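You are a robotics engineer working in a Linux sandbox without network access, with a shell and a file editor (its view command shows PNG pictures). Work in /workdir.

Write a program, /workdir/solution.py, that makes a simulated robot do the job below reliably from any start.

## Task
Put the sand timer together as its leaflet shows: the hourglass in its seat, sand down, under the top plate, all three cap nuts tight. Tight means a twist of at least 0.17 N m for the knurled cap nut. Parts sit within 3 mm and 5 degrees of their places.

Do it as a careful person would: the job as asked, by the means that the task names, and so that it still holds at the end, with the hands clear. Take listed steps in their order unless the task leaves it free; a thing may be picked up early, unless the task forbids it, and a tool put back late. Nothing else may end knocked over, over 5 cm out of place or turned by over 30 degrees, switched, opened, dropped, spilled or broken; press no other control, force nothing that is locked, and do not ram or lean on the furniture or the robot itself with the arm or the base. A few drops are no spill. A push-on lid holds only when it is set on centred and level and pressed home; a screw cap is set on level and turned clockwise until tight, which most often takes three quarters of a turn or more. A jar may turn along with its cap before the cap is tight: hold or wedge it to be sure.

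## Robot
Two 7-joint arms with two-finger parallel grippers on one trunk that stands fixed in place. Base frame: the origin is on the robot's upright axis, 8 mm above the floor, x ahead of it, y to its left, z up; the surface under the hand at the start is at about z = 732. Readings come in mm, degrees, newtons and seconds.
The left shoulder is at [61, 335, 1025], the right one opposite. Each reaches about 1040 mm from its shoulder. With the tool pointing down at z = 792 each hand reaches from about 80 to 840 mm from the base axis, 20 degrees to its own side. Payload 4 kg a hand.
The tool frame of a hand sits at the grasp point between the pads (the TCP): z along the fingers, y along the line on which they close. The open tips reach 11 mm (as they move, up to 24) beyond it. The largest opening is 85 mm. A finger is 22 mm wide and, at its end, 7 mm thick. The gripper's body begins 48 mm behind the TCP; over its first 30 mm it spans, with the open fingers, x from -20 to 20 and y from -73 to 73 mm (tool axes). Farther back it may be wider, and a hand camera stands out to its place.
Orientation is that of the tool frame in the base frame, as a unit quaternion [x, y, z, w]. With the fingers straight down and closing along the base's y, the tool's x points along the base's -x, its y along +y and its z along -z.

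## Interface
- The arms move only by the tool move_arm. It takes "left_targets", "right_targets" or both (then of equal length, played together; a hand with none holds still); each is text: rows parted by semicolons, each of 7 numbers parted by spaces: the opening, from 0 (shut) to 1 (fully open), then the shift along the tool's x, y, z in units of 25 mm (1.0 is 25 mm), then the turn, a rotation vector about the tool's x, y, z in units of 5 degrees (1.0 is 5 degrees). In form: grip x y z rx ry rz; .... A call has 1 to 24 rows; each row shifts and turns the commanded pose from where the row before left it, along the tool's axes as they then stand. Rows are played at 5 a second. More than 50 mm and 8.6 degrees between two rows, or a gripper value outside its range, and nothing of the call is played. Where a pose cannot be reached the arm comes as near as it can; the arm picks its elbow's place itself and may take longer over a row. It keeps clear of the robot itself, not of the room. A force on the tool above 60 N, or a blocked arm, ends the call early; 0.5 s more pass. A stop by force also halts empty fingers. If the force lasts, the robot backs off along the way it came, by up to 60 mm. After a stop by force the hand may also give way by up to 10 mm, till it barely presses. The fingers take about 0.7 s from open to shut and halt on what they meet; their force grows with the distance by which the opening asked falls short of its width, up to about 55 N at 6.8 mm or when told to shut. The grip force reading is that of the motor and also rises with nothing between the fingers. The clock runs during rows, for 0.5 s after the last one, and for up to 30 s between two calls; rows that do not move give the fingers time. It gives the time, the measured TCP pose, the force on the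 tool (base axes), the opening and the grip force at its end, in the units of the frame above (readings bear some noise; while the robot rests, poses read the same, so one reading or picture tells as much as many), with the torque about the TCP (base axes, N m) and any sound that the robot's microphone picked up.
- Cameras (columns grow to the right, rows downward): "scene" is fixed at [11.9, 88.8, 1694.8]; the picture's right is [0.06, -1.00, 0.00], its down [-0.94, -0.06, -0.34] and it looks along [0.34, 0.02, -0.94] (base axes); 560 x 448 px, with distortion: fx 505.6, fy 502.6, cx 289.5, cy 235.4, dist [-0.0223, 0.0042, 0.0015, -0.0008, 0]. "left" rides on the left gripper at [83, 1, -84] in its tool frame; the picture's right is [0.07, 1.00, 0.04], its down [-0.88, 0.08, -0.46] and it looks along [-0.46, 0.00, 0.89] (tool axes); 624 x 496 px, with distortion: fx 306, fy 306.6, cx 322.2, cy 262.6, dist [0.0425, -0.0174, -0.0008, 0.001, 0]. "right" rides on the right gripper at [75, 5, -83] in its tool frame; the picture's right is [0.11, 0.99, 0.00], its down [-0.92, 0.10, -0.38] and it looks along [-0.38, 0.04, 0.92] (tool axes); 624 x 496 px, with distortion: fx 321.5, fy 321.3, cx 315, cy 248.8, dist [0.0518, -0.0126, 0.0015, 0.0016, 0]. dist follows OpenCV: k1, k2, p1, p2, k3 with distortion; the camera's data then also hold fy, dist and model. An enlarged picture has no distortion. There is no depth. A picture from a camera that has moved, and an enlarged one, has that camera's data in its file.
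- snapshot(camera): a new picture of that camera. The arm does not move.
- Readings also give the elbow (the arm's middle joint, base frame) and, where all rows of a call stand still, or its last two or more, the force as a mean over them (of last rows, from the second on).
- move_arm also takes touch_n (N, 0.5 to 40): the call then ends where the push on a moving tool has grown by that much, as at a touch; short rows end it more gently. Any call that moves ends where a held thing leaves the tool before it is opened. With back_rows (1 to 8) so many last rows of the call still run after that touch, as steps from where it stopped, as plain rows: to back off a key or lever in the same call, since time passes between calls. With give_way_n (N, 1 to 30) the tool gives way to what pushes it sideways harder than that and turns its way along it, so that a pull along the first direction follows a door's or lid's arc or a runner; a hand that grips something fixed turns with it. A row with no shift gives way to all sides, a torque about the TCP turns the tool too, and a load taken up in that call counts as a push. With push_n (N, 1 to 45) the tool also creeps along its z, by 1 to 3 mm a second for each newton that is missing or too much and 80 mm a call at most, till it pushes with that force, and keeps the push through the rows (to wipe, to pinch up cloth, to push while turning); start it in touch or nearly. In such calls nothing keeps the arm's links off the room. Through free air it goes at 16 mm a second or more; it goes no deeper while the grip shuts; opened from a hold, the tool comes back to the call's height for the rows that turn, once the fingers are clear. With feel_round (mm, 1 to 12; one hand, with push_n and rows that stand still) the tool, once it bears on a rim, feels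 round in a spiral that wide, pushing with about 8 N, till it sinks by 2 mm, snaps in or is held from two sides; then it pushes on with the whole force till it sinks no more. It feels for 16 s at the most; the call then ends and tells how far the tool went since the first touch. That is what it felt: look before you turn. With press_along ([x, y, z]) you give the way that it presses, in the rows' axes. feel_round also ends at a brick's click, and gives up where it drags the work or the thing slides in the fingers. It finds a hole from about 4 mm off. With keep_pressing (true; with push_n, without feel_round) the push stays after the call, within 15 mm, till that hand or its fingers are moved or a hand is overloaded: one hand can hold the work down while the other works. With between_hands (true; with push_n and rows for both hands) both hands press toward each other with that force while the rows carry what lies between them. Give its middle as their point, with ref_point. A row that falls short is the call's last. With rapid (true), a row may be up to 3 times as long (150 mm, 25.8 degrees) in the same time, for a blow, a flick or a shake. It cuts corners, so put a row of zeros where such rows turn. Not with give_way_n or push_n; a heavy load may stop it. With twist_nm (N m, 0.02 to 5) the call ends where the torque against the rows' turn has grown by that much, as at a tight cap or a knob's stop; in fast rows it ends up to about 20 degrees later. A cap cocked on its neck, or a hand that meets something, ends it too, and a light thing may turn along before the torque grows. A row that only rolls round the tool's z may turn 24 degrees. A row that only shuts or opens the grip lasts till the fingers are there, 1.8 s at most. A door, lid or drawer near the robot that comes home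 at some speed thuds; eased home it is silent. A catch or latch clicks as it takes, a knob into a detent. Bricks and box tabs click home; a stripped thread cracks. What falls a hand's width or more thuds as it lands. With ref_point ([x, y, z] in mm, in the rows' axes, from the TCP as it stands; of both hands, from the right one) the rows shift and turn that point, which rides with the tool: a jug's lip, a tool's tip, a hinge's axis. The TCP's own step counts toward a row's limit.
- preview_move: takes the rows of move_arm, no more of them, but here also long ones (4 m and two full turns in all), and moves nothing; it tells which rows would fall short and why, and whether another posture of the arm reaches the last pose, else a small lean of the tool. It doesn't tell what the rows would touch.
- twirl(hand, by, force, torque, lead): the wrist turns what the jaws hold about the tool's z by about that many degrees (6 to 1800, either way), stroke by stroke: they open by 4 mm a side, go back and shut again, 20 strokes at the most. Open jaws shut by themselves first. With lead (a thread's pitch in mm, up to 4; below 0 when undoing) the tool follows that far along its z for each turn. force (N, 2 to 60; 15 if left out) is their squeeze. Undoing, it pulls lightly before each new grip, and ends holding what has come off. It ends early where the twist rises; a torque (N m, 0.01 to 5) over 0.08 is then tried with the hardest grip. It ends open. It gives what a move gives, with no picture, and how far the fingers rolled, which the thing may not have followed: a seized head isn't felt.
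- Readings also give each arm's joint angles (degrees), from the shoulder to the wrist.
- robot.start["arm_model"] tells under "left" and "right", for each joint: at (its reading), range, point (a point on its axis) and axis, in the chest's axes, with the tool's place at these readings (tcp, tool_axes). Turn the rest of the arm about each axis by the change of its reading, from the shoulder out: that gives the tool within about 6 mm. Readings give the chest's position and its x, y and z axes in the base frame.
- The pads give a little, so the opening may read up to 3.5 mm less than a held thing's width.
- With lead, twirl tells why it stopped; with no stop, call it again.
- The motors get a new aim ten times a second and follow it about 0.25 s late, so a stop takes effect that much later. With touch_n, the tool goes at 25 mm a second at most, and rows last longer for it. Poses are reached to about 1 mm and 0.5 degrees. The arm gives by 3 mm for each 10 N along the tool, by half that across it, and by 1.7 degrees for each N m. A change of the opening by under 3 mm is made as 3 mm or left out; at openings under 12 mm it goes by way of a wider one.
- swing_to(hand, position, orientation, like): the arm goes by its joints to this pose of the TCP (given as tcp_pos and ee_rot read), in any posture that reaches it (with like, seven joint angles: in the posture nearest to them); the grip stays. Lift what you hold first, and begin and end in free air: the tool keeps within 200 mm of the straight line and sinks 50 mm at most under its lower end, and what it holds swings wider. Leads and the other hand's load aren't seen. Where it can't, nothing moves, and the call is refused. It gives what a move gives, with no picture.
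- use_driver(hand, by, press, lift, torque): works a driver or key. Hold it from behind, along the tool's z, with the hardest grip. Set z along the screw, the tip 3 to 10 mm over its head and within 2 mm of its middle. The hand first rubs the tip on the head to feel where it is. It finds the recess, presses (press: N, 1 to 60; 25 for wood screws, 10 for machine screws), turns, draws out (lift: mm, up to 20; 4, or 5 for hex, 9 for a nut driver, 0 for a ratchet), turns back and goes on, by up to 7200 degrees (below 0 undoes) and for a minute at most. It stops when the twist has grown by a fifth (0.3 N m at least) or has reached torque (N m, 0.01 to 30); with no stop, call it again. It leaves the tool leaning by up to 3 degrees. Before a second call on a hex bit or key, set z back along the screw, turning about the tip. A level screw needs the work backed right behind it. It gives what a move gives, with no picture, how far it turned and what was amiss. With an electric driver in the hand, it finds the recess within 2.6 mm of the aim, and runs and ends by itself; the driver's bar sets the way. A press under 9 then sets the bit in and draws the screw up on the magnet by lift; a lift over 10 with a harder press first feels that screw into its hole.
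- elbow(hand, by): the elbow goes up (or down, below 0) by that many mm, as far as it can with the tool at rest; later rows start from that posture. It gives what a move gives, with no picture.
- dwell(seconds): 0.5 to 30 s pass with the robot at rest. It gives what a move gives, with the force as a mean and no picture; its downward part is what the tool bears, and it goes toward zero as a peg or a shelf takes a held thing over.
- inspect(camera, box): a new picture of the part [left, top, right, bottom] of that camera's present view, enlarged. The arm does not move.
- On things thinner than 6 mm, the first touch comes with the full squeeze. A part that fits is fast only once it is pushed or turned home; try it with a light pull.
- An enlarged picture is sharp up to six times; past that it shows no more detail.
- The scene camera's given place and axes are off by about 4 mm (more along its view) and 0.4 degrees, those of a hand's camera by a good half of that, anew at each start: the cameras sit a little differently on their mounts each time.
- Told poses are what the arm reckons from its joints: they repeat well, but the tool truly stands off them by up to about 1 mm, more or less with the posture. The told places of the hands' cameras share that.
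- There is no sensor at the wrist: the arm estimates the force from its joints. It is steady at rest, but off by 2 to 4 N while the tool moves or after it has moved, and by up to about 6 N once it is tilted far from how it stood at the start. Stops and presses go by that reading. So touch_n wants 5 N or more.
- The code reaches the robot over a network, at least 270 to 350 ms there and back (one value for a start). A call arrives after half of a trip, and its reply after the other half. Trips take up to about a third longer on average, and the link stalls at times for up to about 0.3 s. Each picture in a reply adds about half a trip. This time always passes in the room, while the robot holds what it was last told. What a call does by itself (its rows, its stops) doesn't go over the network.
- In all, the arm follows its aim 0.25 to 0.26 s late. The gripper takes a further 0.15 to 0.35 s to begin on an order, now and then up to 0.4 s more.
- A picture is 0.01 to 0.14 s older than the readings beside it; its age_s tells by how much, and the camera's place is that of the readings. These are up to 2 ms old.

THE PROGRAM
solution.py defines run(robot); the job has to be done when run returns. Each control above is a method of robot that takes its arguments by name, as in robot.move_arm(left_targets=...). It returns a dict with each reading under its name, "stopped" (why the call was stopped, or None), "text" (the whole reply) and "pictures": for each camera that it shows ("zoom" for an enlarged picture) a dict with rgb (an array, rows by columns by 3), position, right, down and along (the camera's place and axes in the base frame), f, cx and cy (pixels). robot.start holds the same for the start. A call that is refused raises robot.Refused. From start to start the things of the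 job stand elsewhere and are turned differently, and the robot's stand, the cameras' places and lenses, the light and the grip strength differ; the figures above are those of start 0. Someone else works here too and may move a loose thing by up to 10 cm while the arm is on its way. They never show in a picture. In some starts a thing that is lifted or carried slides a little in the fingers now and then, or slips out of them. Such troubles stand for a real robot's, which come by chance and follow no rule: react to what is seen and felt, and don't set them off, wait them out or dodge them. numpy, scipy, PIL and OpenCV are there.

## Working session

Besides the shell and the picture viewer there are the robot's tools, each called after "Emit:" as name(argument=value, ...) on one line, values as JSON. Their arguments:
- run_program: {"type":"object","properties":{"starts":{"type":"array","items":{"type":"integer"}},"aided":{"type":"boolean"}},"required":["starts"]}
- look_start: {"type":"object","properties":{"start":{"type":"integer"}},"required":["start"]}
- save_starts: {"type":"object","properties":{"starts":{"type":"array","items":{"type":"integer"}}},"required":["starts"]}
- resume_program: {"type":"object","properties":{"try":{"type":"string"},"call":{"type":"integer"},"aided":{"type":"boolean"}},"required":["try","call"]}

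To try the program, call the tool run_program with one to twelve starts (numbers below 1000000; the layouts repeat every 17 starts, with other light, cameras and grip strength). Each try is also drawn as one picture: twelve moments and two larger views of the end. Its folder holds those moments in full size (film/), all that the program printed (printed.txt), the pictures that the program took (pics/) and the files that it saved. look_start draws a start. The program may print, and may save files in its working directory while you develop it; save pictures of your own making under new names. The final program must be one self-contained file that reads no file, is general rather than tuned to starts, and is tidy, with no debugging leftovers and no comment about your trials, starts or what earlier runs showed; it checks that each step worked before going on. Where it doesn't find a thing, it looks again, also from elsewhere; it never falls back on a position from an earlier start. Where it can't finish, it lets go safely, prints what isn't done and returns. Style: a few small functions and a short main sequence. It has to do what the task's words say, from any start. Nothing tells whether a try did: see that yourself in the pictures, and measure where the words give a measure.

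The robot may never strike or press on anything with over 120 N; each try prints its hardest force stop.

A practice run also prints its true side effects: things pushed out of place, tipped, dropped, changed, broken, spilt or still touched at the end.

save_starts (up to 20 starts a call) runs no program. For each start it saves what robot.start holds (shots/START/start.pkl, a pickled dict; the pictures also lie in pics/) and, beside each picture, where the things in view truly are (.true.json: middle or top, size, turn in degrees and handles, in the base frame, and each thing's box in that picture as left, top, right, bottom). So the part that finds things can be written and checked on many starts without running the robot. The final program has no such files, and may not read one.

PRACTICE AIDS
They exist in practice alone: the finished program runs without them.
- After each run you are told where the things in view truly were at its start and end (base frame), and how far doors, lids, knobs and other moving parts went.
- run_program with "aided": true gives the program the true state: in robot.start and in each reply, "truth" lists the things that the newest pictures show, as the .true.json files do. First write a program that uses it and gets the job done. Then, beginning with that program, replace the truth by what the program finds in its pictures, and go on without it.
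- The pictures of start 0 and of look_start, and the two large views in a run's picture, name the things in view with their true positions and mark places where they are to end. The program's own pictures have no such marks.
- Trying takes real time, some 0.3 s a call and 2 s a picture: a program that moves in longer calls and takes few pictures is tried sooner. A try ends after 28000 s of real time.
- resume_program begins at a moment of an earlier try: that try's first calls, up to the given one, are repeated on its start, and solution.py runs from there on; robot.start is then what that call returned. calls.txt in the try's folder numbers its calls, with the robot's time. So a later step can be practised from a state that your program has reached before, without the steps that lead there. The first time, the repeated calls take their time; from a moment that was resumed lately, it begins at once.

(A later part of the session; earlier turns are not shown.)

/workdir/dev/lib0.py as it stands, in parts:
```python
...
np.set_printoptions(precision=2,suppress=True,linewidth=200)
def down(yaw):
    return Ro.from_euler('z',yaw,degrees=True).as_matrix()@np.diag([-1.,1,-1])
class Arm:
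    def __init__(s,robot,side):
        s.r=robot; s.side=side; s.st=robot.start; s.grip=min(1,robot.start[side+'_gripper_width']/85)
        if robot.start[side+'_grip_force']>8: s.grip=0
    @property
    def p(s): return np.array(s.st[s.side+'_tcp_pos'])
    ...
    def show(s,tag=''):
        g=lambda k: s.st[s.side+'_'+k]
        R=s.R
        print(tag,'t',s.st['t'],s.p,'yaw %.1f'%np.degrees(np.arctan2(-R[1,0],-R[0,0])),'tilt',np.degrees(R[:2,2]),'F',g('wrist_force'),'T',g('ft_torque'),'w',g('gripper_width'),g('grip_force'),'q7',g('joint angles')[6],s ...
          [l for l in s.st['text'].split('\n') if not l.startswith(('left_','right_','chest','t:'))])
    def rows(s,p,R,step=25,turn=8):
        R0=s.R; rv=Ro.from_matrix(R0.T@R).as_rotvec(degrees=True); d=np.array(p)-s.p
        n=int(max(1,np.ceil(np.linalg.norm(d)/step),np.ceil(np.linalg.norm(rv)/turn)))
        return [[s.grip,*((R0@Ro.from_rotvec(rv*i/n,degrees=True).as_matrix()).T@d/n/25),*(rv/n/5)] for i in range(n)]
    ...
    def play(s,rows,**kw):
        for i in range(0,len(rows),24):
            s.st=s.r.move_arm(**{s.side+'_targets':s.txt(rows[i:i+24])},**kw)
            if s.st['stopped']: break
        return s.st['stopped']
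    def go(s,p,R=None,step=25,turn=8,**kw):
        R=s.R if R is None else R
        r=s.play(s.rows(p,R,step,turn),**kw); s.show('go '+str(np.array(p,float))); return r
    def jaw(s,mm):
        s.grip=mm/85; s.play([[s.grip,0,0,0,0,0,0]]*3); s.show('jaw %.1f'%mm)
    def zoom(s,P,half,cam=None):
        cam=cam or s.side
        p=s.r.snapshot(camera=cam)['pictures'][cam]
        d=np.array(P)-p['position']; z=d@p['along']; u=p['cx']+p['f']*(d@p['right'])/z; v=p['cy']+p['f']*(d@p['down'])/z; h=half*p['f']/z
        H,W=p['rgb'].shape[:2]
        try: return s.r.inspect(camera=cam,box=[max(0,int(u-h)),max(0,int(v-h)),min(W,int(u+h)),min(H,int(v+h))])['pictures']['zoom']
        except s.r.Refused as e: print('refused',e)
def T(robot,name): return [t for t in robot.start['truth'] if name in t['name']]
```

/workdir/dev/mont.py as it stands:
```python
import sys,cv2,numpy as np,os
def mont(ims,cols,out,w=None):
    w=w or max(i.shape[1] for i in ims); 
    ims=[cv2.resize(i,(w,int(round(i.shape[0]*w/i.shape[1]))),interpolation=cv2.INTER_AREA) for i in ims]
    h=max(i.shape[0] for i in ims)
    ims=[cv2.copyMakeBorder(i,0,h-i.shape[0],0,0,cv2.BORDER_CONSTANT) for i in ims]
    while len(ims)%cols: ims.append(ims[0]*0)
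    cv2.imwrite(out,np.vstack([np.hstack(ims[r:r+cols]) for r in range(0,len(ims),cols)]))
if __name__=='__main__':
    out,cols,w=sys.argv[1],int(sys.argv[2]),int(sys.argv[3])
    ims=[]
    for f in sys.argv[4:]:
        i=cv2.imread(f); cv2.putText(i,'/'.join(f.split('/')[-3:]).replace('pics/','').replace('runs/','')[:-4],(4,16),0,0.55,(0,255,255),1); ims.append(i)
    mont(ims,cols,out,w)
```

```bash
cd /workdir/runs/005_start3; head -34 printed.txt | cut -c1-900; ls pics | grep png | tr '\n' ' '; python3 /workdir/dev/mont.py /workdir/dev/a.png 3 560 pics/*zoom.png
```

```text
right hand would fall short: row 2 (row 2: joint 4 at its end (1 is at the shoulder); short by 214.0 mm and 0.0 degrees; no clear posture reaches the last pose from here)
{'stopped': None, 'text': 'right hand would fall short: row 1 (row 1: joint 6, 7 at its end (1 is at the shoulder); short by 21.0 mm and 15.0 degrees; another posture of the arm reaches the last pose)', 'right hand would fall short': 'row 1 (row 1: joint 6, 7 at its end (1 is at the shoulder); short by 21.0 mm and 15.0 degrees; another posture of the arm reaches the last pose)', 'truth': [{'name': 'sand timer frame', 'centre': [474.0, -15.0, 819.0], 'size': [107.0, 107.0, 159.0], 'yaw': 21.0, 'tilt': 0, 'foot_top_z': [740.0, 899.0]}, {'name': 'hourglass', 'centre': [448.0, -194.0, 805.0], 'size': [44.0, 44.0, 130.0], 'yaw': 98.0, 'tilt': 0, 'foot_top_z': [740.0, 870.0]}, {'name': 'three-armed top plate', 'centre': [491.0, 138.0, 746.0], 'size': [95.0, 82.0, 13.0], 'yaw': 75.0, 'tilt': 0, 'foot_top_z': [740.0, 752.0]}, {'name': 'knurled cap nut', 'centre': [330.0, 22.0, 748.0], 'size': [2
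every row is in reach
go [ 448. -194.  950.] t 2.6 [ 447.8 -193.9  950.1] yaw 20.8 tilt [ 0.04 -0.23] F [0.0, 0.7, -0.2] T [-0.08, -0.05, 0.24] w 85.2 0.1 q7 160.6 None ["right joints allow a turn about the tool's z of: [360.0, -60.0]"]
t: 2.6
left_tcp_pos: [474.3, 265.3, 1013.4]
left_ee_rot: [0.001, 1.0, 0.0, 0.0]
left_wrist_force: [0.1, -0.1, -0.2]
left_ft_torque: [0.01, 0.0, 0.06]
left_gripper_width: 85.2
left_grip_force: 0.1
left_joint angles: [-10.3, 19.1, -25.9, 91.8, 8.7, 71.1, 162.9]
left_elbow: [191.3, 360.2, 1423.0]
right_tcp_pos: [447.8, -193.9, 950.1]
right_ee_rot: [-0.181, 0.984, -0.002, 0.0]
right_wrist_force: [0.0, 0.7, -0.2]
right_ft_torque: [-0.08, -0.05, 0.24]
right_gripper_width: 85.2
right_grip_force: 0.1
right_joint angles: [-12.7, 26.5, -45.7, 100.2, 21.4, 62.4, 160.6]
right_elbow: [237.0, -377.0, 1403.2]
right joints allow a turn about the tool's z of: [360.0, -60.0]
chest position: [-0.0, -0.1, 1024.9]
chest axes: [[1.0, 0.0, 0.0], [0.0, 1.0, 0.0], [0.0, 0.0, 1.0]] dict_keys([])
go [ 448. -194.  950.] t 3.6 [ 448.3 -193.7  950.3] yaw 21.2 tilt [-0.15  0.2 ] F [-0.1, 0.6, -0.4] T [-0.04, 0.0, 0.17] w 85.2 0.1 q7 161.5 None ["right joints allow a turn about the tool's z of: [360.0, -60.0]"]
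jaw 50.0 t 5.6 [ 448.3 -193.7  950.2] yaw 21.2 tilt [-0.15  0.2 ] F [-0.1, 0.6, -0.3] T [-0.03, 0.0, 0.17] w 50.4 0.1 q7 161.5 None ["right joints allow a turn about the tool's z of: [360.0, -60.0]"]
go [ 448. -194.  883.] t 8.4 [ 447.7 -194.   882.8] yaw 20.7 tilt [0.34 0.06] F [1.3, 1.2, 0.8] T [-0.15, 0.28, 0.07] w 50.4 0.1 q7 155.7 None ["right joints allow a turn about the tool's z of: [360.0, -60.0]"]
jaw 0.0 t 10.2 [ 448.  -194.   882.9] yaw 20.8 tilt [0.34 0.06] F [2.0, 0.1, 0.5] T [-0.02, 0.39, 0.09] w 26.4 43.6 q7 155.7 None ["right joints allow a turn about the tool's z of: [360.0, -60.0]"]
go [ 448. -194. 1063.] t 14.6 [ 448.4 -194.2 1063.3] yaw 21.3 tilt [ 0.04 -0.23] F [0.6, -0.5, -1.4] T [0.12, 0.11, 0.22] w 26.4 43.5 q7 166.4 None ["right joints allow a turn about the tool's z of: [360.0, -50.0]"]
go [ 474.  -15. 1063.] t 17.9 [ 475.2  -14.7 1062.8] yaw 20.7 tilt [-0.04  0.23] F [0.7, -0.9, -1.5] T [0.11, 0.15, 0.2] w 26.4 44.0 q7 146.4 None ["right joints allow a turn about the tool's z of: [350.0, -40.0]"]
go [474. -15. 913.] t 20.0 [472.4 -15.1 912.6] yaw 21.1 tilt [-0.13  0.09] F [-0.3, -0.4, -0.8] T [0.02, -0.03, 0.1] w 26.4 43.9 q7 141.0 None ["right joints allow a turn about the tool's z of: [360.0, -50.0]"]
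go [474. -15. 913.] t 21.0 [475.  -15.4 913. ] yaw 21.0 tilt [-0.15  0.2 ] F [-0.8, -1.1, -1.9] T [0.14, -0.03, 0.22] w 26.4 43.3 q7 141.2 None ["right joints allow a turn about the tool's z of: [360.0, -50.0]"]
go [474. -15. 883.] t 24.2 [474.7 -15.2 895.6] yaw 21.0 tilt [ 0.18 -0.32] F [0.9, 0.3, 0.0] T [-0.01, 0.35, 0.28] w 26.4 44.1 q7 140.1 stopped in row 12 (right hand): the force on the tool changed by as much as was asked; the commanded pose now lies on the row's line, as far along as the tool got ["right joints allow a turn about the tool's z of: [360.0, -50.0]", "stopped in row 12 (right hand): the force on the tool changed by as much as was asked; the commanded pose now lies on the row's line, as far along as the tool got"]
jaw 38.0 t 27.0 [474.7 -15.1 895.6] yaw 21.0 tilt [ 0.08 -0.45] F [0.8, 0.0, 0.3] T [0.0, 0.37, 0.32] w 37.9 0.0 q7 140.1 None ["right joints allow a turn about the tool's z of: [360.0, -50.0]"]
000_left.png 000_right.png 000_scene.png 008_right.png 009_zoom.png 012_scene.png 013_zoom.png 014_right.png 015_zoom.png 017_right.png 018_zoom.png 025_scene.png 026_zoom.png 029_right.png 030_zoom.png 031_scene.png 
```

View /workdir/dev/a.png

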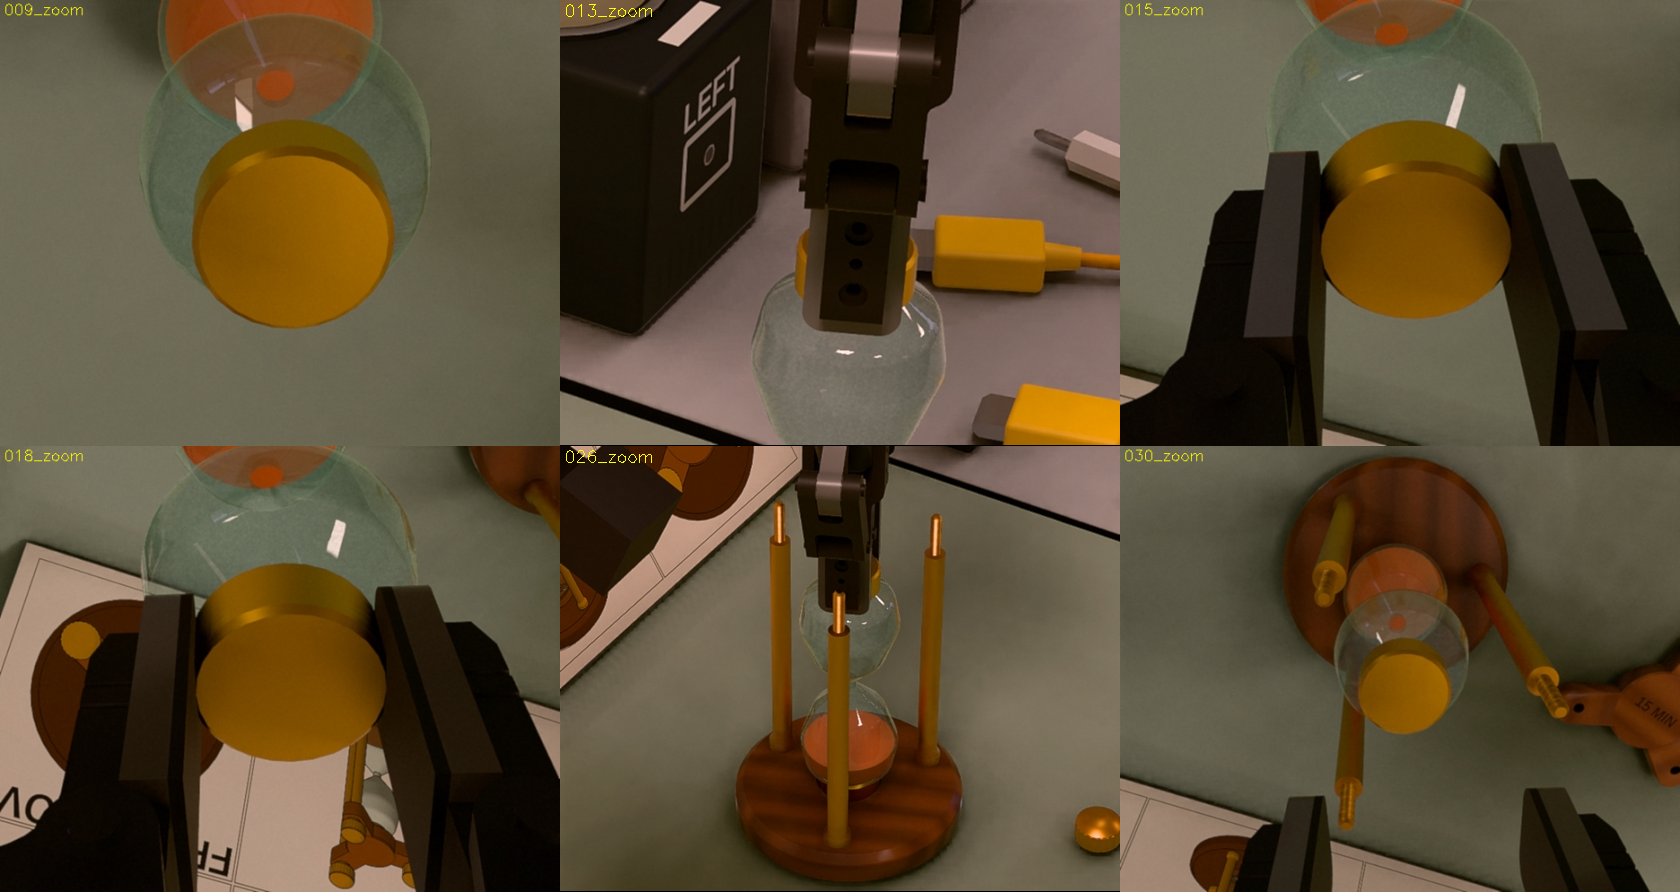

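```bash
cd /workdir; python3 - <<'E'
s=open('dev/lib0.py').read()
s=s.replace("if robot.start[side+'_grip_force']>8: s.grip=0","if robot.start[side+'_grip_force']>8: s.grip=0\n        s.cp=s.p; s.cR=s.R")
s=s.replace("R0=s.R; rv","R0=s.cR; rv").replace("d=np.array(p)-s.p\n","d=np.array(p)-s.cp\n")
s=s.replace("R=s.R if R is None else R\n        r=s.play(s.rows(p,R,step,turn),**kw);","R=s.cR if R is None else R; p=np.array(p,float)\n        r=s.play(s.rows(p,R,step,turn),**kw)\n        if r:\n            d=p-s.cp; s.cp=s.cp+d*((s.p-s.cp)@d)/(d@d+1e-9)\n        else: s.cp=p; s.cR=R\n       ")
s=s.replace("[6],s.st['stopped'],","[6],").replace("('left_','right_','chest','t:')","('left_','right_','chest','t:','right joints','left joints')")
s=s.replace("def down(yaw)","def print(*a):\n    with open('log.txt','a') as f: f.write(' '.join(map(str,a))+'\\n')\ndef u(a): return np.array([np.cos(np.radians(a)),np.sin(np.radians(a)),0])\ndef down(yaw)")
s+='''def tr(st):
    for t in st['truth']:
        if any(k in t['name'] for k in ['sand timer','hourglass','top plate','cap nut']): print('   ',t['name'],t['centre'],t['yaw'],t['tilt'],t['foot_top_z'],{k:v for k,v in t.items() if k not in ('name','centre','yaw','tilt','foot_top_z','size')})
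'''
open('dev/lib0.py','w').write(s)
E
cat dev/lib0.py > solution.py; cat >> solution.py <<'E'
def run(robot):
    a=Arm(robot,'right'); b=Arm(robot,'left')
    b.go([400,450,1000])
    z0=740; R=40.3
    hub=np.array([491,138,z0])-8*u(165)
    g=hub+R*u(45)
    a.go([474,-15,1000])
    a.go(g+[0,0,260],down(45))
    a.go(g+[0,0,100],down(45))
    a.zoom(hub+[0,0,12],60)
    a.go(g+[0,0,26],down(45),step=10)
    a.zoom(hub+[0,0,12],60)
    a.jaw(0)
    a.zoom(hub+[0,0,12],60)
    a.go(g+[0,0,260])
    # look from below with the other hand
    Rl=Ro.from_euler('z',-90,degrees=True).as_matrix()@Ro.from_euler('y',-75,degrees=True).as_matrix()@down(0)
    try:
        b.st=robot.swing_to(hand='left',position=[480,330,950],orientation=list(Ro.from_matrix(Rl).as_quat())); b.show('swing')
        b.zoom(hub+[0,0,234],60)
    except robot.Refused as e: print(e)
    post=np.array([474,-15,z0])+R*u(-9)
    a.go(post+[0,0,260],down(-9))
    a.go(post+[0,0,159+26+5],down(-9),step=10)
    a.zoom([474,-15,905],60)
    b.zoom([474,-15,905],60)
    a.go(post+[0,0,159+26-24],down(-9),step=1.5,touch_n=5)
    a.zoom([474,-15,a.p[2]-14],60)
    b.zoom([474,-15,895],60)
    tr(robot.snapshot(camera='scene'))
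E
```

```text
(no output)
```

Emit:
resume_program(try="005_start3", call=28, aided=true)

```text
start 3: the program ran to its end; ended at 72 s after 28 calls; force stops 0; side effects: st top is still touched; picture: runs/006_start3/film.png
truly, at the start (base frame, mm): sand timer frame middle [474.0, -15.0, 819.0], turned 21.0 degrees; hourglass middle [448.0, -194.0, 805.0], turned 98.0 degrees; three-armed top plate middle [491.0, 138.0, 746.0], turned 75.0 degrees; knurled cap nut middle [330.0, 22.0, 748.0], turned 158.0 degrees; knurled cap nut middle [362.0, -51.0, 748.0], turned -88.0 degrees; knurled cap nut middle [345.0, -150.0, 748.0], turned -140.0 degrees; business card box middle [493.0, 408.0, 748.0], turned 17.0 degrees; leaflet middle [734.0, -47.0, 872.0], turned -92.0 degrees; yellow video plug middle [435.0, -321.0, 746.0], turned -79.0 degrees; demo reel box middle [335.0, 404.0, 747.0], turned 26.0 degrees; yellow video plug middle [486.0, -390.0, 746.0], turned -67.0 degrees; red mailer right inner wall middle [506.0, 527.0, 741.0], turned to 0.0 degrees (shut 90.0, open 0.0); yellow video lead middle [349.0, -394.0, 744.0]; white sound plug middle [474.0, -451.0, 745.0], turned -102.0 degrees; red mailer right wall top middle [493.0, 559.0, 741.0], turned to 0.0 degrees (shut 90.0, open 0.0); red mailer right front ear middle [393.0, 565.0, 741.0], turned to -0.0 degrees (shut 90.0, open 0.0)
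truly, at the end (base frame, mm): sand timer frame middle [474.0, -15.0, 819.0], turned 21.0 degrees; hourglass middle [474.0, -16.0, 817.0], turned 99.0 degrees; three-armed top plate middle [473.0, -13.0, 905.0], turned 20.0 degrees; knurled cap nut middle [330.0, 22.0, 748.0], turned 158.0 degrees; knurled cap nut middle [362.0, -51.0, 748.0], turned -88.0 degrees; knurled cap nut middle [345.0, -150.0, 748.0], turned -140.0 degrees; leaflet middle [734.0, -47.0, 872.0], turned -92.0 degrees; yellow video plug middle [435.0, -321.0, 746.0], turned -79.0 degrees; yellow video plug middle [486.0, -390.0, 746.0], turned -67.0 degrees; yellow video lead middle [349.0, -394.0, 744.0]
truly, parts that move: red mailer right inner wall turns from 90 (shut) to 0 (open) degrees: 0 at the start, 0 to 0 on the way, 0 at the end; red mailer right wall top turns from 90 (shut) to 0 (open) degrees: 0 at the start, 0 to 0 on the way, 0 at the end; red mailer right front ear turns from 90 (shut) to 0 (open) degrees: -0 at the start, -0 to -0 on the way, -0 at the end; red mailer right outer wall turns from 90 (shut) to 0 (open) degrees: -0 at the start, -0 to -0 on the way, -0 at the end; red mailer right back ear turns from 90 (shut) to 0 (open) degrees: 0 at the start, 0 to 0 on the way, 0 at the end; red mailer right lid wing turns from 90 (shut) to 0 (open) degrees: 0 at the start, 0 to 0 on the way, 0 at the end
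```

```bash
cd /workdir/runs/$(ls /workdir/runs | tail -1); pwd; cat log.txt | cut -c1-300; python3 /workdir/dev/mont.py /workdir/dev/a.png 3 600 $(ls pics/*zoom.png | tail -8) $(ls pics/*left.png | tail -1)
```

```text
/workdir/runs/006_start3
go [ 400.  450. 1000.] t 32.5 [399.5 450.4 999.9] yaw -0.1 tilt [ 0.11 -0.  ] F [0.0, 0.0, -0.2] T [-0.02, -0.02, 0.08] w 85.2 0.0 q7 175.3 []
go [ 474.  -15. 1000.] t 33.9 [474.8 -14.9 999.6] yaw 21.1 tilt [0.18 0.27] F [1.5, 0.3, -1.2] T [-0.12, 0.15, 0.12] w 37.9 0.1 q7 144.4 []
go [ 527.22  164.43 1000.  ] t 36.4 [526.2 159.  999.1] yaw 44.2 tilt [-0.02 -0.26] F [1.0, 1.2, -0.4] T [-0.06, 0.18, 0.39] w 37.9 0.1 q7 175.3 ['right hand out of reach, approached as far as the arm can: row 8 (row 8: joint 7 at its end (1 is at the shoulder); short by 6.0 mm and 1.0 degrees)']
go [527.22 164.43 840.  ] t 38.8 [526.1 158.3 839.2] yaw 44.2 tilt [-0.21 -0.09] F [-0.3, 0.3, -1.2] T [-0.11, 0.01, 0.16] w 37.9 0.0 q7 162.0 []
go [527.22 164.43 766.  ] t 42.0 [525.7 158.2 765.3] yaw 44.2 tilt [-0.21 -0.09] F [0.0, 0.7, 0.1] T [-0.26, 0.05, 0.22] w 37.9 0.0 q7 160.2 []
jaw 0.0 t 44.8 [525.6 158.5 765.8] yaw 44.2 tilt [-0.26  0.02] F [0.0, 0.7, 0.3] T [-0.23, 0.08, 0.22] w 19.6 43.6 q7 160.2 []
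go [ 527.22  164.43 1000.  ] t 48.5 [ 525.9  158.7 1000.3] yaw 44.2 tilt [-0.21 -0.09] F [0.1, 1.6, -0.1] T [-0.22, 0.06, 0.25] w 19.6 44.0 q7 175.0 []
swing t 60.0 [480.4 329.8 950.4] yaw -91.2 tilt [ -0.13 -55.34] F [0.9, 2.5, -1.5] T [0.08, 0.22, -0.12] w 85.2 0.0 q7 -33.8 []
go [ 513.8  -21.3 1000. ] t 63.6 [ 510.3  -27.  1000.5] yaw -9.9 tilt [-0.13 -0.22] F [0.9, 2.8, -0.9] T [-0.38, 0.22, 0.23] w 19.2 44.1 q7 117.1 []
go [513.8 -21.3 930. ] t 65.8 [510.1 -27.5 930. ] yaw -9.9 tilt [-0.13 -0.22] F [0.4, 0.4, 0.8] T [-0.21, 0.19, 0.36] w 19.2 44.0 q7 114.6 []
go [513.8 -21.3 901. ] t 69.8 [510.4 -26.8 924.7] yaw -9.8 tilt [-0.23  0.02] F [-1.0, -0.8, -0.1] T [-0.01, -0.12, 0.22] w 19.2 44.4 q7 114.5 ["stopped in row 7 (right hand): the force on the tool changed by as much as was asked; the commanded pose now lies on the row's line, as far along as the to
    sand timer frame [474.0, -15.0, 819.0] 21.0 0 [740.0, 899.0] {}
    hourglass [474.0, -16.0, 817.0] 99.0 0 [752.0, 882.0] {}
    three-armed top plate [473.0, -13.0, 905.0] 20.0 0 [899.0, 912.0] {}
    knurled cap nut [330.0, 22.0, 748.0] 158.0 0 [740.0, 756.0] {}
    knurled cap nut [362.0, -51.0, 748.0] -88.0 0 [740.0, 756.0] {}
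    knurled cap nut [345.0, -150.0, 748.0] -140.0 0 [740.0, 756.0] {}
```

View /workdir/dev/a.png

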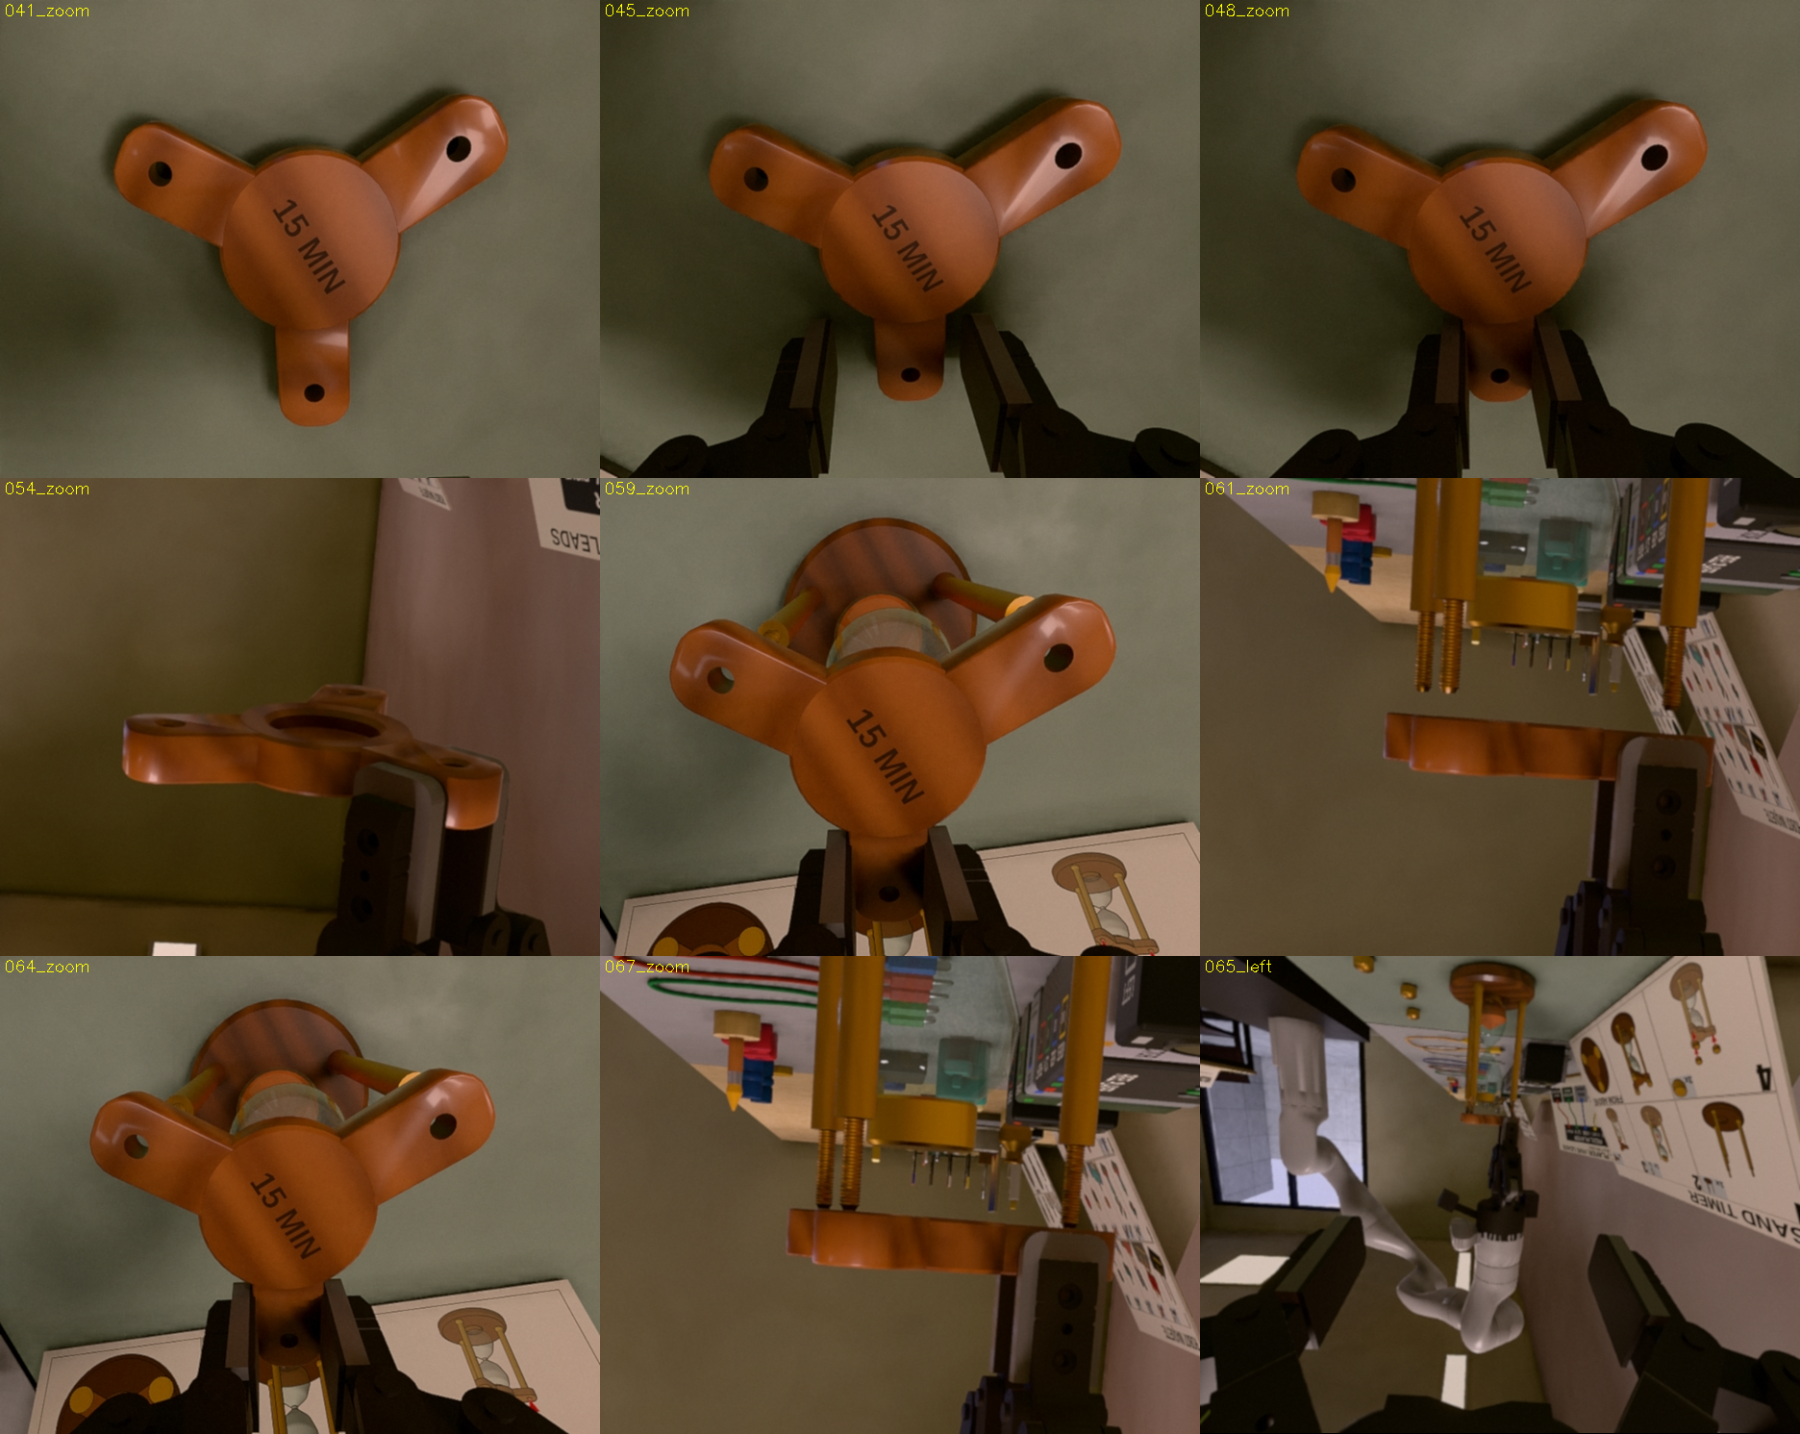

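```bash
cd /workdir; cat dev/lib0.py > solution.py; cat >> solution.py <<'E'
def run(robot):
    a=Arm(robot,'right'); b=Arm(robot,'left')
    z0=740; R=40.3
    c=np.array([474,-15,z0])
    g=c+35*u(-9)
    a.go(a.p+[0,0,5])
    for off in (3.2,2.4,1.6,0.8,0):
        a.go(g+[0,off,190],down(-9),step=2)
        a.go(g+[0,off,159+26-24],down(-9),step=1.5,touch_n=6)
        if a.p[2]<915: break
    b.zoom([474,-15,895],60)
    tr(robot.snapshot(camera='scene'))
    a.jaw(32)
    a.go(g+[0,0,260])
    a.zoom([474,-15,892],60)
    b.zoom([474,-15,895],60)
    n=np.array([345,-150,z0])
    a.go(n+[0,0,260],down(-60))
    a.go(n+[0,0,80],down(-60))
    a.zoom(n+[0,0,8],25)
    a.go(n+[0,0,26.5],down(-60),step=10)
    a.jaw(0)
    a.zoom(n+[0,0,8],25)
    a.go(n+[0,0,260])
    post=c+R*u(111)
    a.go(post+[0,0,260],down(-160))
    a.go(post+[0,0,159+26.5+5],step=10)
    a.zoom(post+[0,0,165],25)
    b.zoom(post+[0,0,165],25)
    a.go(post+[0,0,159+26.5-10],step=1,touch_n=5)
    b.zoom(post+[0,0,165],25)
    tr(robot.snapshot(camera='scene'))
    for i in range(3):
        a.st=robot.twirl(hand='right',by=720,force=20,torque=0.25,lead=0.8); a.show('twirl')
        tr(robot.snapshot(camera='scene'))
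    b.zoom(post+[0,0,165],25)
E
```

```text
(no output)
```

Emit:
resume_program(try="006_start3", call=56, aided=true)

```text
start 3: the program ran to its end; ended at 300 s after 43 calls; force stops 0; side effects: the hand isn't clear of st frame; picture: runs/007_start3/film.png
truly, at the start (base frame, mm): sand timer frame middle [474.0, -15.0, 819.0], turned 21.0 degrees; hourglass middle [448.0, -194.0, 805.0], turned 98.0 degrees; three-armed top plate middle [491.0, 138.0, 746.0], turned 75.0 degrees; knurled cap nut middle [330.0, 22.0, 748.0], turned 158.0 degrees; knurled cap nut middle [362.0, -51.0, 748.0], turned -88.0 degrees; knurled cap nut middle [345.0, -150.0, 748.0], turned -140.0 degrees; business card box middle [493.0, 408.0, 748.0], turned 17.0 degrees; leaflet middle [734.0, -47.0, 872.0], turned -92.0 degrees; yellow video plug middle [435.0, -321.0, 746.0], turned -79.0 degrees; demo reel box middle [335.0, 404.0, 747.0], turned 26.0 degrees; yellow video plug middle [486.0, -390.0, 746.0], turned -67.0 degrees; red mailer right inner wall middle [506.0, 527.0, 741.0], turned to 0.0 degrees (shut 90.0, open 0.0); yellow video lead middle [349.0, -394.0, 744.0]; white sound plug middle [474.0, -451.0, 745.0], turned -102.0 degrees; red mailer right wall top middle [493.0, 559.0, 741.0], turned to 0.0 degrees (shut 90.0, open 0.0); red mailer right front ear middle [393.0, 565.0, 741.0], turned to -0.0 degrees (shut 90.0, open 0.0)
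truly, at the end (base frame, mm): sand timer frame middle [431.0, 50.0, 819.0], turned -141.0 degrees; hourglass middle [431.0, 50.0, 817.0], turned -65.0 degrees; three-armed top plate middle [436.0, 44.0, 885.0], turned -142.0 degrees; knurled cap nut middle [330.0, 22.0, 748.0], turned 158.0 degrees; knurled cap nut middle [362.0, -51.0, 748.0], turned -88.0 degrees; knurled cap nut middle [456.0, 19.0, 900.0], turned 124.0 degrees; leaflet middle [734.0, -47.0, 872.0], turned -92.0 degrees; yellow video plug middle [435.0, -321.0, 746.0], turned -79.0 degrees; yellow video plug middle [486.0, -390.0, 746.0], turned -67.0 degrees
truly, parts that move: red mailer right inner wall turns from 90 (shut) to 0 (open) degrees: 0 at the start, 0 to 0 on the way, 0 at the end; red mailer right wall top turns from 90 (shut) to 0 (open) degrees: 0 at the start, 0 to 0 on the way, 0 at the end; red mailer right front ear turns from 90 (shut) to 0 (open) degrees: -0 at the start, -0 to -0 on the way, -0 at the end; red mailer right outer wall turns from 90 (shut) to 0 (open) degrees: -0 at the start, -0 to -0 on the way, -0 at the end; red mailer right back ear turns from 90 (shut) to 0 (open) degrees: 0 at the start, 0 to 0 on the way, 0 at the end; red mailer right lid wing turns from 90 (shut) to 0 (open) degrees: 0 at the start, 0 to 0 on the way, 0 at the end
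```

```bash
cd /workdir/runs/$(ls /workdir/runs | tail -1); pwd; cat log.txt | sed 's/the force on the tool changed.*//' | cut -c1-500; python3 /workdir/dev/mont.py /workdir/dev/a.png 3 560 $(ls pics/*zoom.png | tail -9)
```

```text
/workdir/runs/007_start3
go [510.2 -26.5 929.7] t 73.2 [510.3 -26.8 930. ] yaw -9.8 tilt [-0.23  0.02] F [-1.4, 1.8, -0.5] T [-0.36, -0.08, 0.29] w 19.2 44.0 q7 114.7 []
go [508.57 -17.28 930.  ] t 74.9 [508.5 -17.4 930.4] yaw -9.3 tilt [-0.23  0.02] F [0.0, -0.6, -0.2] T [0.06, 0.04, 0.22] w 19.2 43.8 q7 114.5 []
go [508.57 -17.28 901.  ] t 77.3 [508.4 -16.9 924.9] yaw -9.3 tilt [-0.1   0.12] F [-0.6, 1.3, 0.4] T [0.07, -0.01, 0.25] w 19.2 44.3 q7 114.3 ["stopped in row 8 (right hand): 
go [508.57 -18.08 930.  ] t 78.8 [508.9 -18.6 929.9] yaw -9.3 tilt [-0.1   0.12] F [-0.2, 1.4, -0.5] T [-0.12, 0.19, 0.14] w 19.2 43.9 q7 114.5 []
go [508.57 -18.08 901.  ] t 81.0 [508.8 -18.2 924.8] yaw -9.3 tilt [-0.1   0.12] F [0.2, 0.0, 0.7] T [0.08, 0.16, 0.18] w 19.2 43.7 q7 114.4 ["stopped in row 7 (right hand): 
go [508.57 -18.88 930.  ] t 82.4 [508.5 -19.1 929.6] yaw -9.3 tilt [-0.1   0.12] F [-0.1, 0.7, -1.4] T [0.0, 0.23, 0.25] w 19.2 44.0 q7 114.5 []
go [508.57 -18.88 901.  ] t 87.2 [508.5 -19.5 904.9] yaw -9.2 tilt [ 0.1  -0.24] F [-0.3, -0.1, 0.4] T [0.04, 0.17, 0.3] w 19.2 44.2 q7 113.5 ["stopped in row 20 (right hand): 
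    sand timer frame [474.0, -15.0, 820.0] 21.0 0 [740.0, 899.0] {}
    hourglass [474.0, -15.0, 818.0] 99.0 0 [752.0, 883.0] {}
    three-armed top plate [471.0, -6.0, 885.0] 21.0 0 [878.0, 892.0] {}
    knurled cap nut [330.0, 22.0, 748.0] 158.0 0 [740.0, 756.0] {}
    knurled cap nut [362.0, -51.0, 748.0] -88.0 0 [740.0, 756.0] {}
    knurled cap nut [345.0, -150.0, 748.0] -140.0 0 [740.0, 756.0] {}
jaw 32.0 t 90.8 [508.6 -19.5 904.9] yaw -9.2 tilt [ 0.21 -0.25] F [-0.7, 1.0, -0.2] T [-0.07, 0.1, 0.27] w 31.9 0.1 q7 113.5 []
go [ 508.57  -20.48 1000.  ] t 92.4 [ 508.2  -20.7 1000.6] yaw -9.2 tilt [ 0.21 -0.25] F [0.5, 1.2, -0.1] T [-0.21, 0.28, 0.06] w 31.9 0.1 q7 117.3 []
go [ 345. -150. 1000.] t 97.0 [ 344.2 -150.3 1000.2] yaw -60.3 tilt [ 0.1  -0.06] F [0.0, 0.8, 0.9] T [-0.16, 0.11, 0.27] w 31.9 0.0 q7 79.6 []
go [ 345. -150.  820.] t 99.3 [ 344.6 -150.8  819.9] yaw -60.1 tilt [-0.06 -0.1 ] F [1.7, 0.9, 1.6] T [-0.05, 0.2, 0.16] w 31.9 0.0 q7 61.5 []
go [ 345.  -150.   766.5] t 102.3 [ 344.7 -151.5  766.7] yaw -60.1 tilt [-0.06 -0.1 ] F [0.5, 1.5, 1.8] T [-0.23, 0.26, 0.11] w 31.9 0.0 q7 55.1 []
jaw 0.0 t 104.2 [ 344.8 -151.5  767. ] yaw -60.1 tilt [-0.06 -0.1 ] F [0.4, 1.5, 1.7] T [-0.26, 0.2, 0.09] w 20.4 43.3 q7 55.1 []
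go [ 345. -150. 1000.] t 108.0 [ 344.1 -149.8 1000.8] yaw -60.1 tilt [-0.06 -0.1 ] F [0.5, 1.0, 0.2] T [-0.04, 0.02, 0.11] w 20.4 43.5 q7 79.3 []
go [ 459.56   22.62 1000.  ] t 111.4 [458.9  22.3 999.3] yaw -160.0 tilt [-0.05 -0.36] F [0.7, 0.9, -0.7] T [-0.09, 0.33, 0.19] w 20.4 43.7 q7 -28.1 []
go [459.56  22.62 930.5 ] t 113.6 [459.3  22.2 930.9] yaw -160.0 tilt [-0.07 -0.25] F [-0.4, 1.5, -0.4] T [-0.16, -0.08, 0.08] w 20.4 44.0 q7 -28.9 []
go [459.56  22.62 915.5 ] t 118.7 [458.7  22.1 923.1] yaw -160.0 tilt [ 0.02 -0.11] F [-1.1, 0.8, -0.2] T [-0.02, -0.07, 0.18] w 20.4 43.7 q7 -29.1 ["stopped in row 12 (right hand): 
    sand timer frame [475.0, -14.0, 819.0] 24.0 0 [739.0, 899.0] {}
    hourglass [475.0, -14.0, 818.0] 100.0 0 [752.0, 883.0] {}
    three-armed top plate [472.0, -6.0, 885.0] 24.0 0 [878.0, 892.0] {}
    knurled cap nut [330.0, 22.0, 748.0] 158.0 0 [740.0, 756.0] {}
    knurled cap nut [362.0, -51.0, 748.0] -88.0 0 [740.0, 756.0] {}
    knurled cap nut [459.0, 23.0, 904.0] 121.0 0 [896.0, 913.0] {}
twirl t 178.4 [458.8  21.6 922.7] yaw -159.9 tilt [ 0.08 -0.45] F [0.2, 1.2, 0.1] T [-0.26, 0.11, 0.26] w 31.6 0.0 q7 -25.9 ['fingers rolled: 720.0', 'strokes: 6']
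    sand timer frame [429.0, 48.0, 819.0] -132.0 0 [740.0, 899.0] {}
    hourglass [429.0, 47.0, 817.0] -56.0 0 [752.0, 882.0] {}
    three-armed top plate [435.0, 42.0, 885.0] -132.0 0 [878.0, 891.0] {}
    knurled cap nut [330.0, 22.0, 748.0] 158.0 0 [740.0, 756.0] {}
    knurled cap nut [362.0, -51.0, 748.0] -88.0 0 [740.0, 756.0] {}
    knurled cap nut [459.0, 21.0, 903.0] 122.0 0 [895.0, 911.0] {}
twirl t 238.0 [459.   20.3 921.8] yaw -160.2 tilt [ 0.06 -0.34] F [1.2, 0.5, -0.8] T [-0.13, 0.34, 0.22] w 31.6 0.0 q7 -25.3 ['fingers rolled: 720.0', 'strokes: 6']
    sand timer frame [429.0, 48.0, 819.0] -135.0 0 [740.0, 899.0] {}
    hourglass [429.0, 48.0, 817.0] -59.0 0 [752.0, 882.0] {}
    three-armed top plate [435.0, 42.0, 885.0] -135.0 0 [878.0, 891.0] {}
    knurled cap nut [330.0, 22.0, 748.0] 158.0 0 [740.0, 756.0] {}
    knurled cap nut [362.0, -51.0, 748.0] -88.0 0 [740.0, 756.0] {}
    knurled cap nut [458.0, 20.0, 901.0] 123.0 0 [893.0, 910.0] {}
twirl t 298.1 [456.8  20.5 921.9] yaw -160.7 tilt [ 0.3  -0.41] F [0.5, -0.2, 1.3] T [-0.03, 0.18, 0.06] w 31.6 0.1 q7 -25.6 ['fingers rolled: 720.0', 'strokes: 6']
    sand timer frame [431.0, 50.0, 819.0] -141.0 0 [740.0, 899.0] {}
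    hourglass [431.0, 50.0, 817.0] -65.0 0 [752.0, 882.0] {}
    three-armed top plate [436.0, 44.0, 885.0] -142.0 0 [878.0, 891.0] {}
    knurled cap nut [330.0, 22.0, 748.0] 158.0 0 [740.0, 756.0] {}
    knurled cap nut [362.0, -51.0, 748.0] -88.0 0 [740.0, 756.0] {}
    knurled cap nut [456.0, 19.0, 900.0] 124.0 0 [892.0, 908.0] {}
```

View /workdir/dev/a.png

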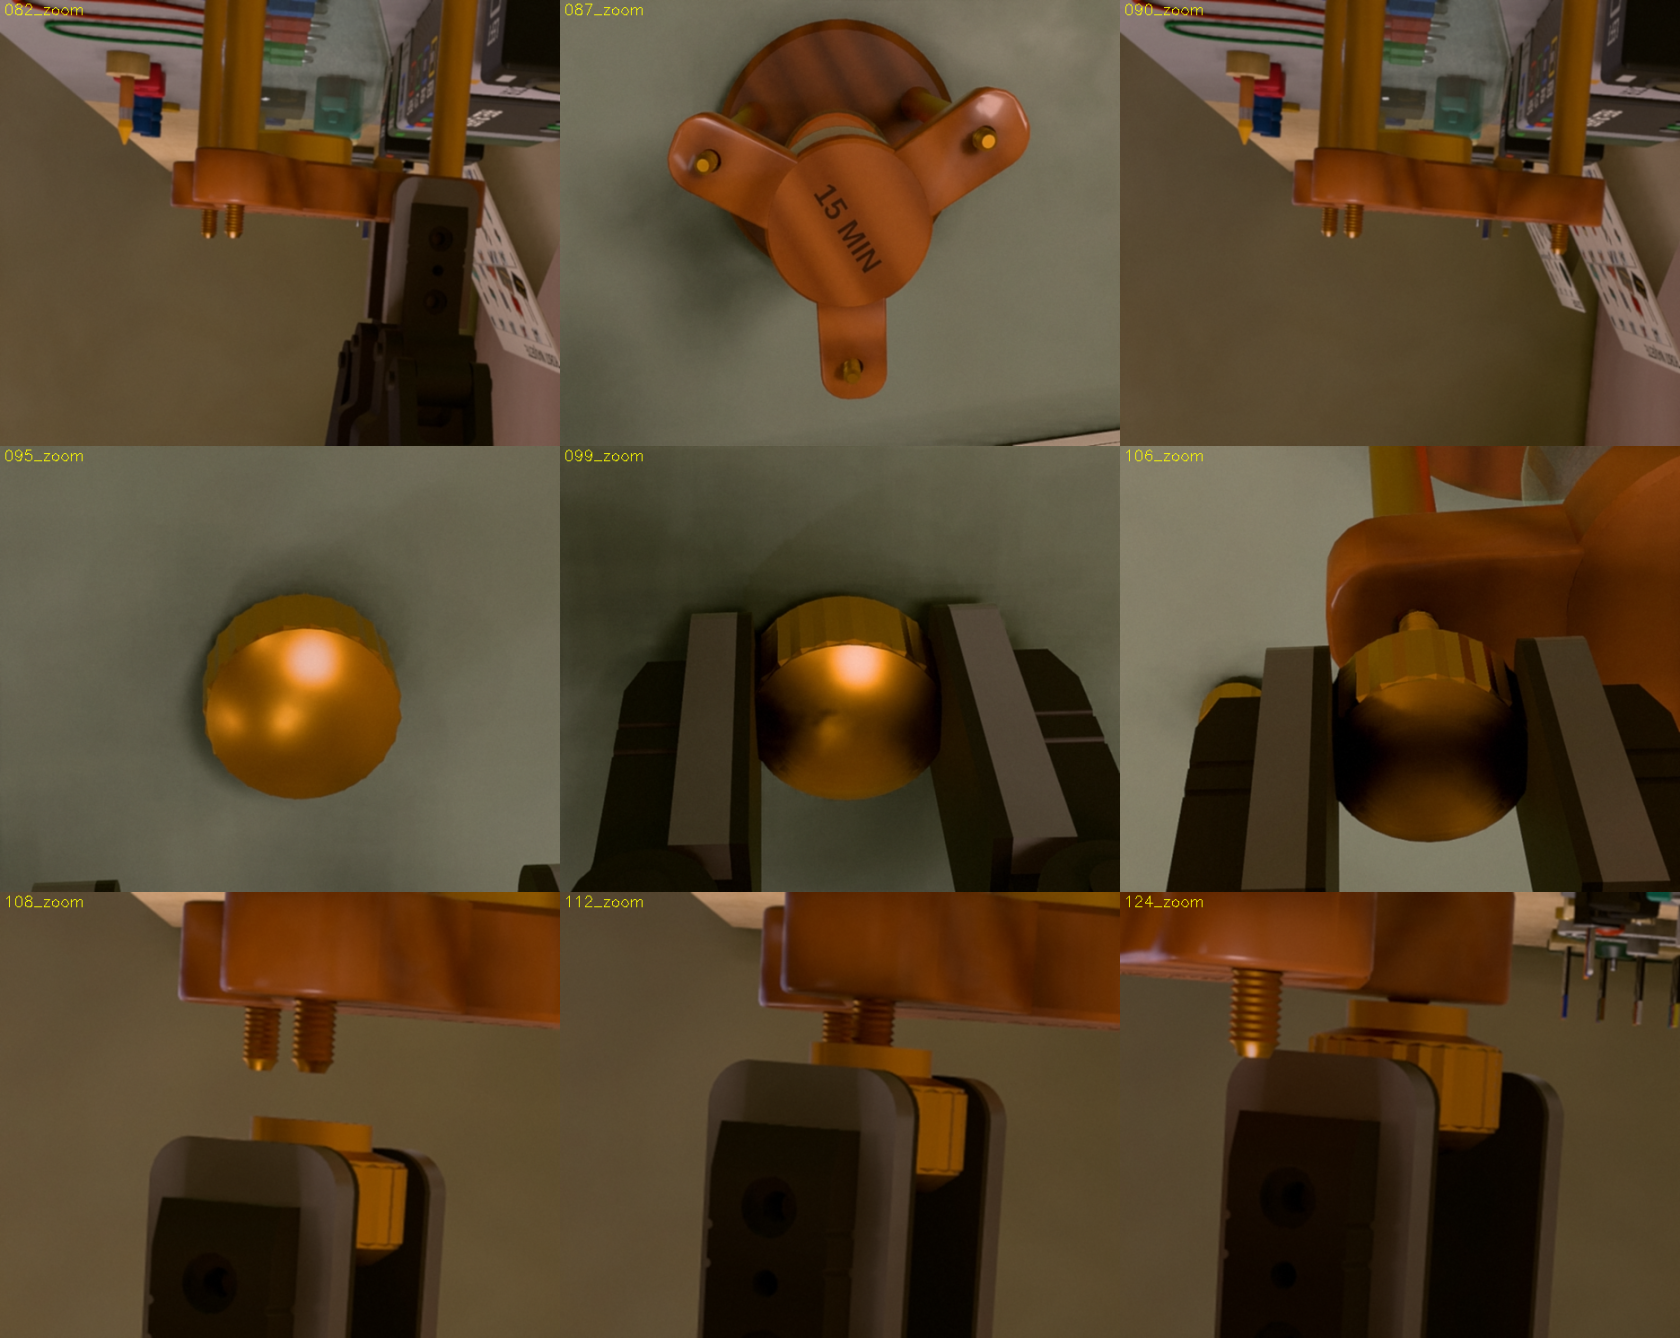

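```bash
cd /workdir; tail -3 runs/007_start3/calls.txt; cat dev/lib0.py > solution.py; cat >> solution.py <<'E'
def run(robot):
    a=Arm(robot,'right'); b=Arm(robot,'left')
    z0=740; R=40.3
    c=np.array([431,50,z0])
    p0=a.p; R0=a.R
    a.go(p0+[0,0,60])
    for yaw in (-180,-90):
        a.go([440,-40,980],down(yaw))
        b.zoom([440,-40,1070],135)
    a.go(p0+[0,0,60],R0)
    b.st=robot.swing_to(hand='left',position=[400,300,1000],orientation=list(Ro.from_matrix(down(-141)).as_quat()),like=[-10,19,-26,92,9,71,-90]); b.show('swing'); b.cp=b.p; b.cR=b.R
    b.jaw(0)
    Rl=Ro.from_rotvec(45*u(129+90),degrees=True).as_matrix()@down(-141)
    tip=c+44*u(129)+[0,0,17+5]
    tcp=tip-24*Rl[:,2]
    b.go(tcp+100*u(129)+[0,0,150],Rl)
    b.go(tcp+[0,0,12],step=15)
    b.go(tcp+[0,0,-8],step=1.5,touch_n=8)
    b.play([[0,0,0,0,0,0,0]]*10,push_n=25,press_along=list(Rl.T@[0,0,-1]),keep_pressing=True); b.show('press')
    b.zoom(c+[0,0,80],160,'scene')
    b.zoom(tip,50)
    a.go(p0+[0,0,-3],step=10)
    for tq in (0.2,0.3,0.4,0.5,0.7,1.0):
        a.st=robot.twirl(hand='right',by=360,force=20,torque=tq,lead=0.8); a.show('twirl %.2f'%tq); b.st=a.st; b.show('   left')
        t=robot.snapshot(camera='scene')['truth']
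        print([(x['name'][:7],x['centre'],x['yaw']) for x in t if x['centre'][2]>800 and x['name']!='leaflet'])
E
```

```text
97 298.4 s snapshot
98 298.9 s snapshot
99 299.3 s inspect
```

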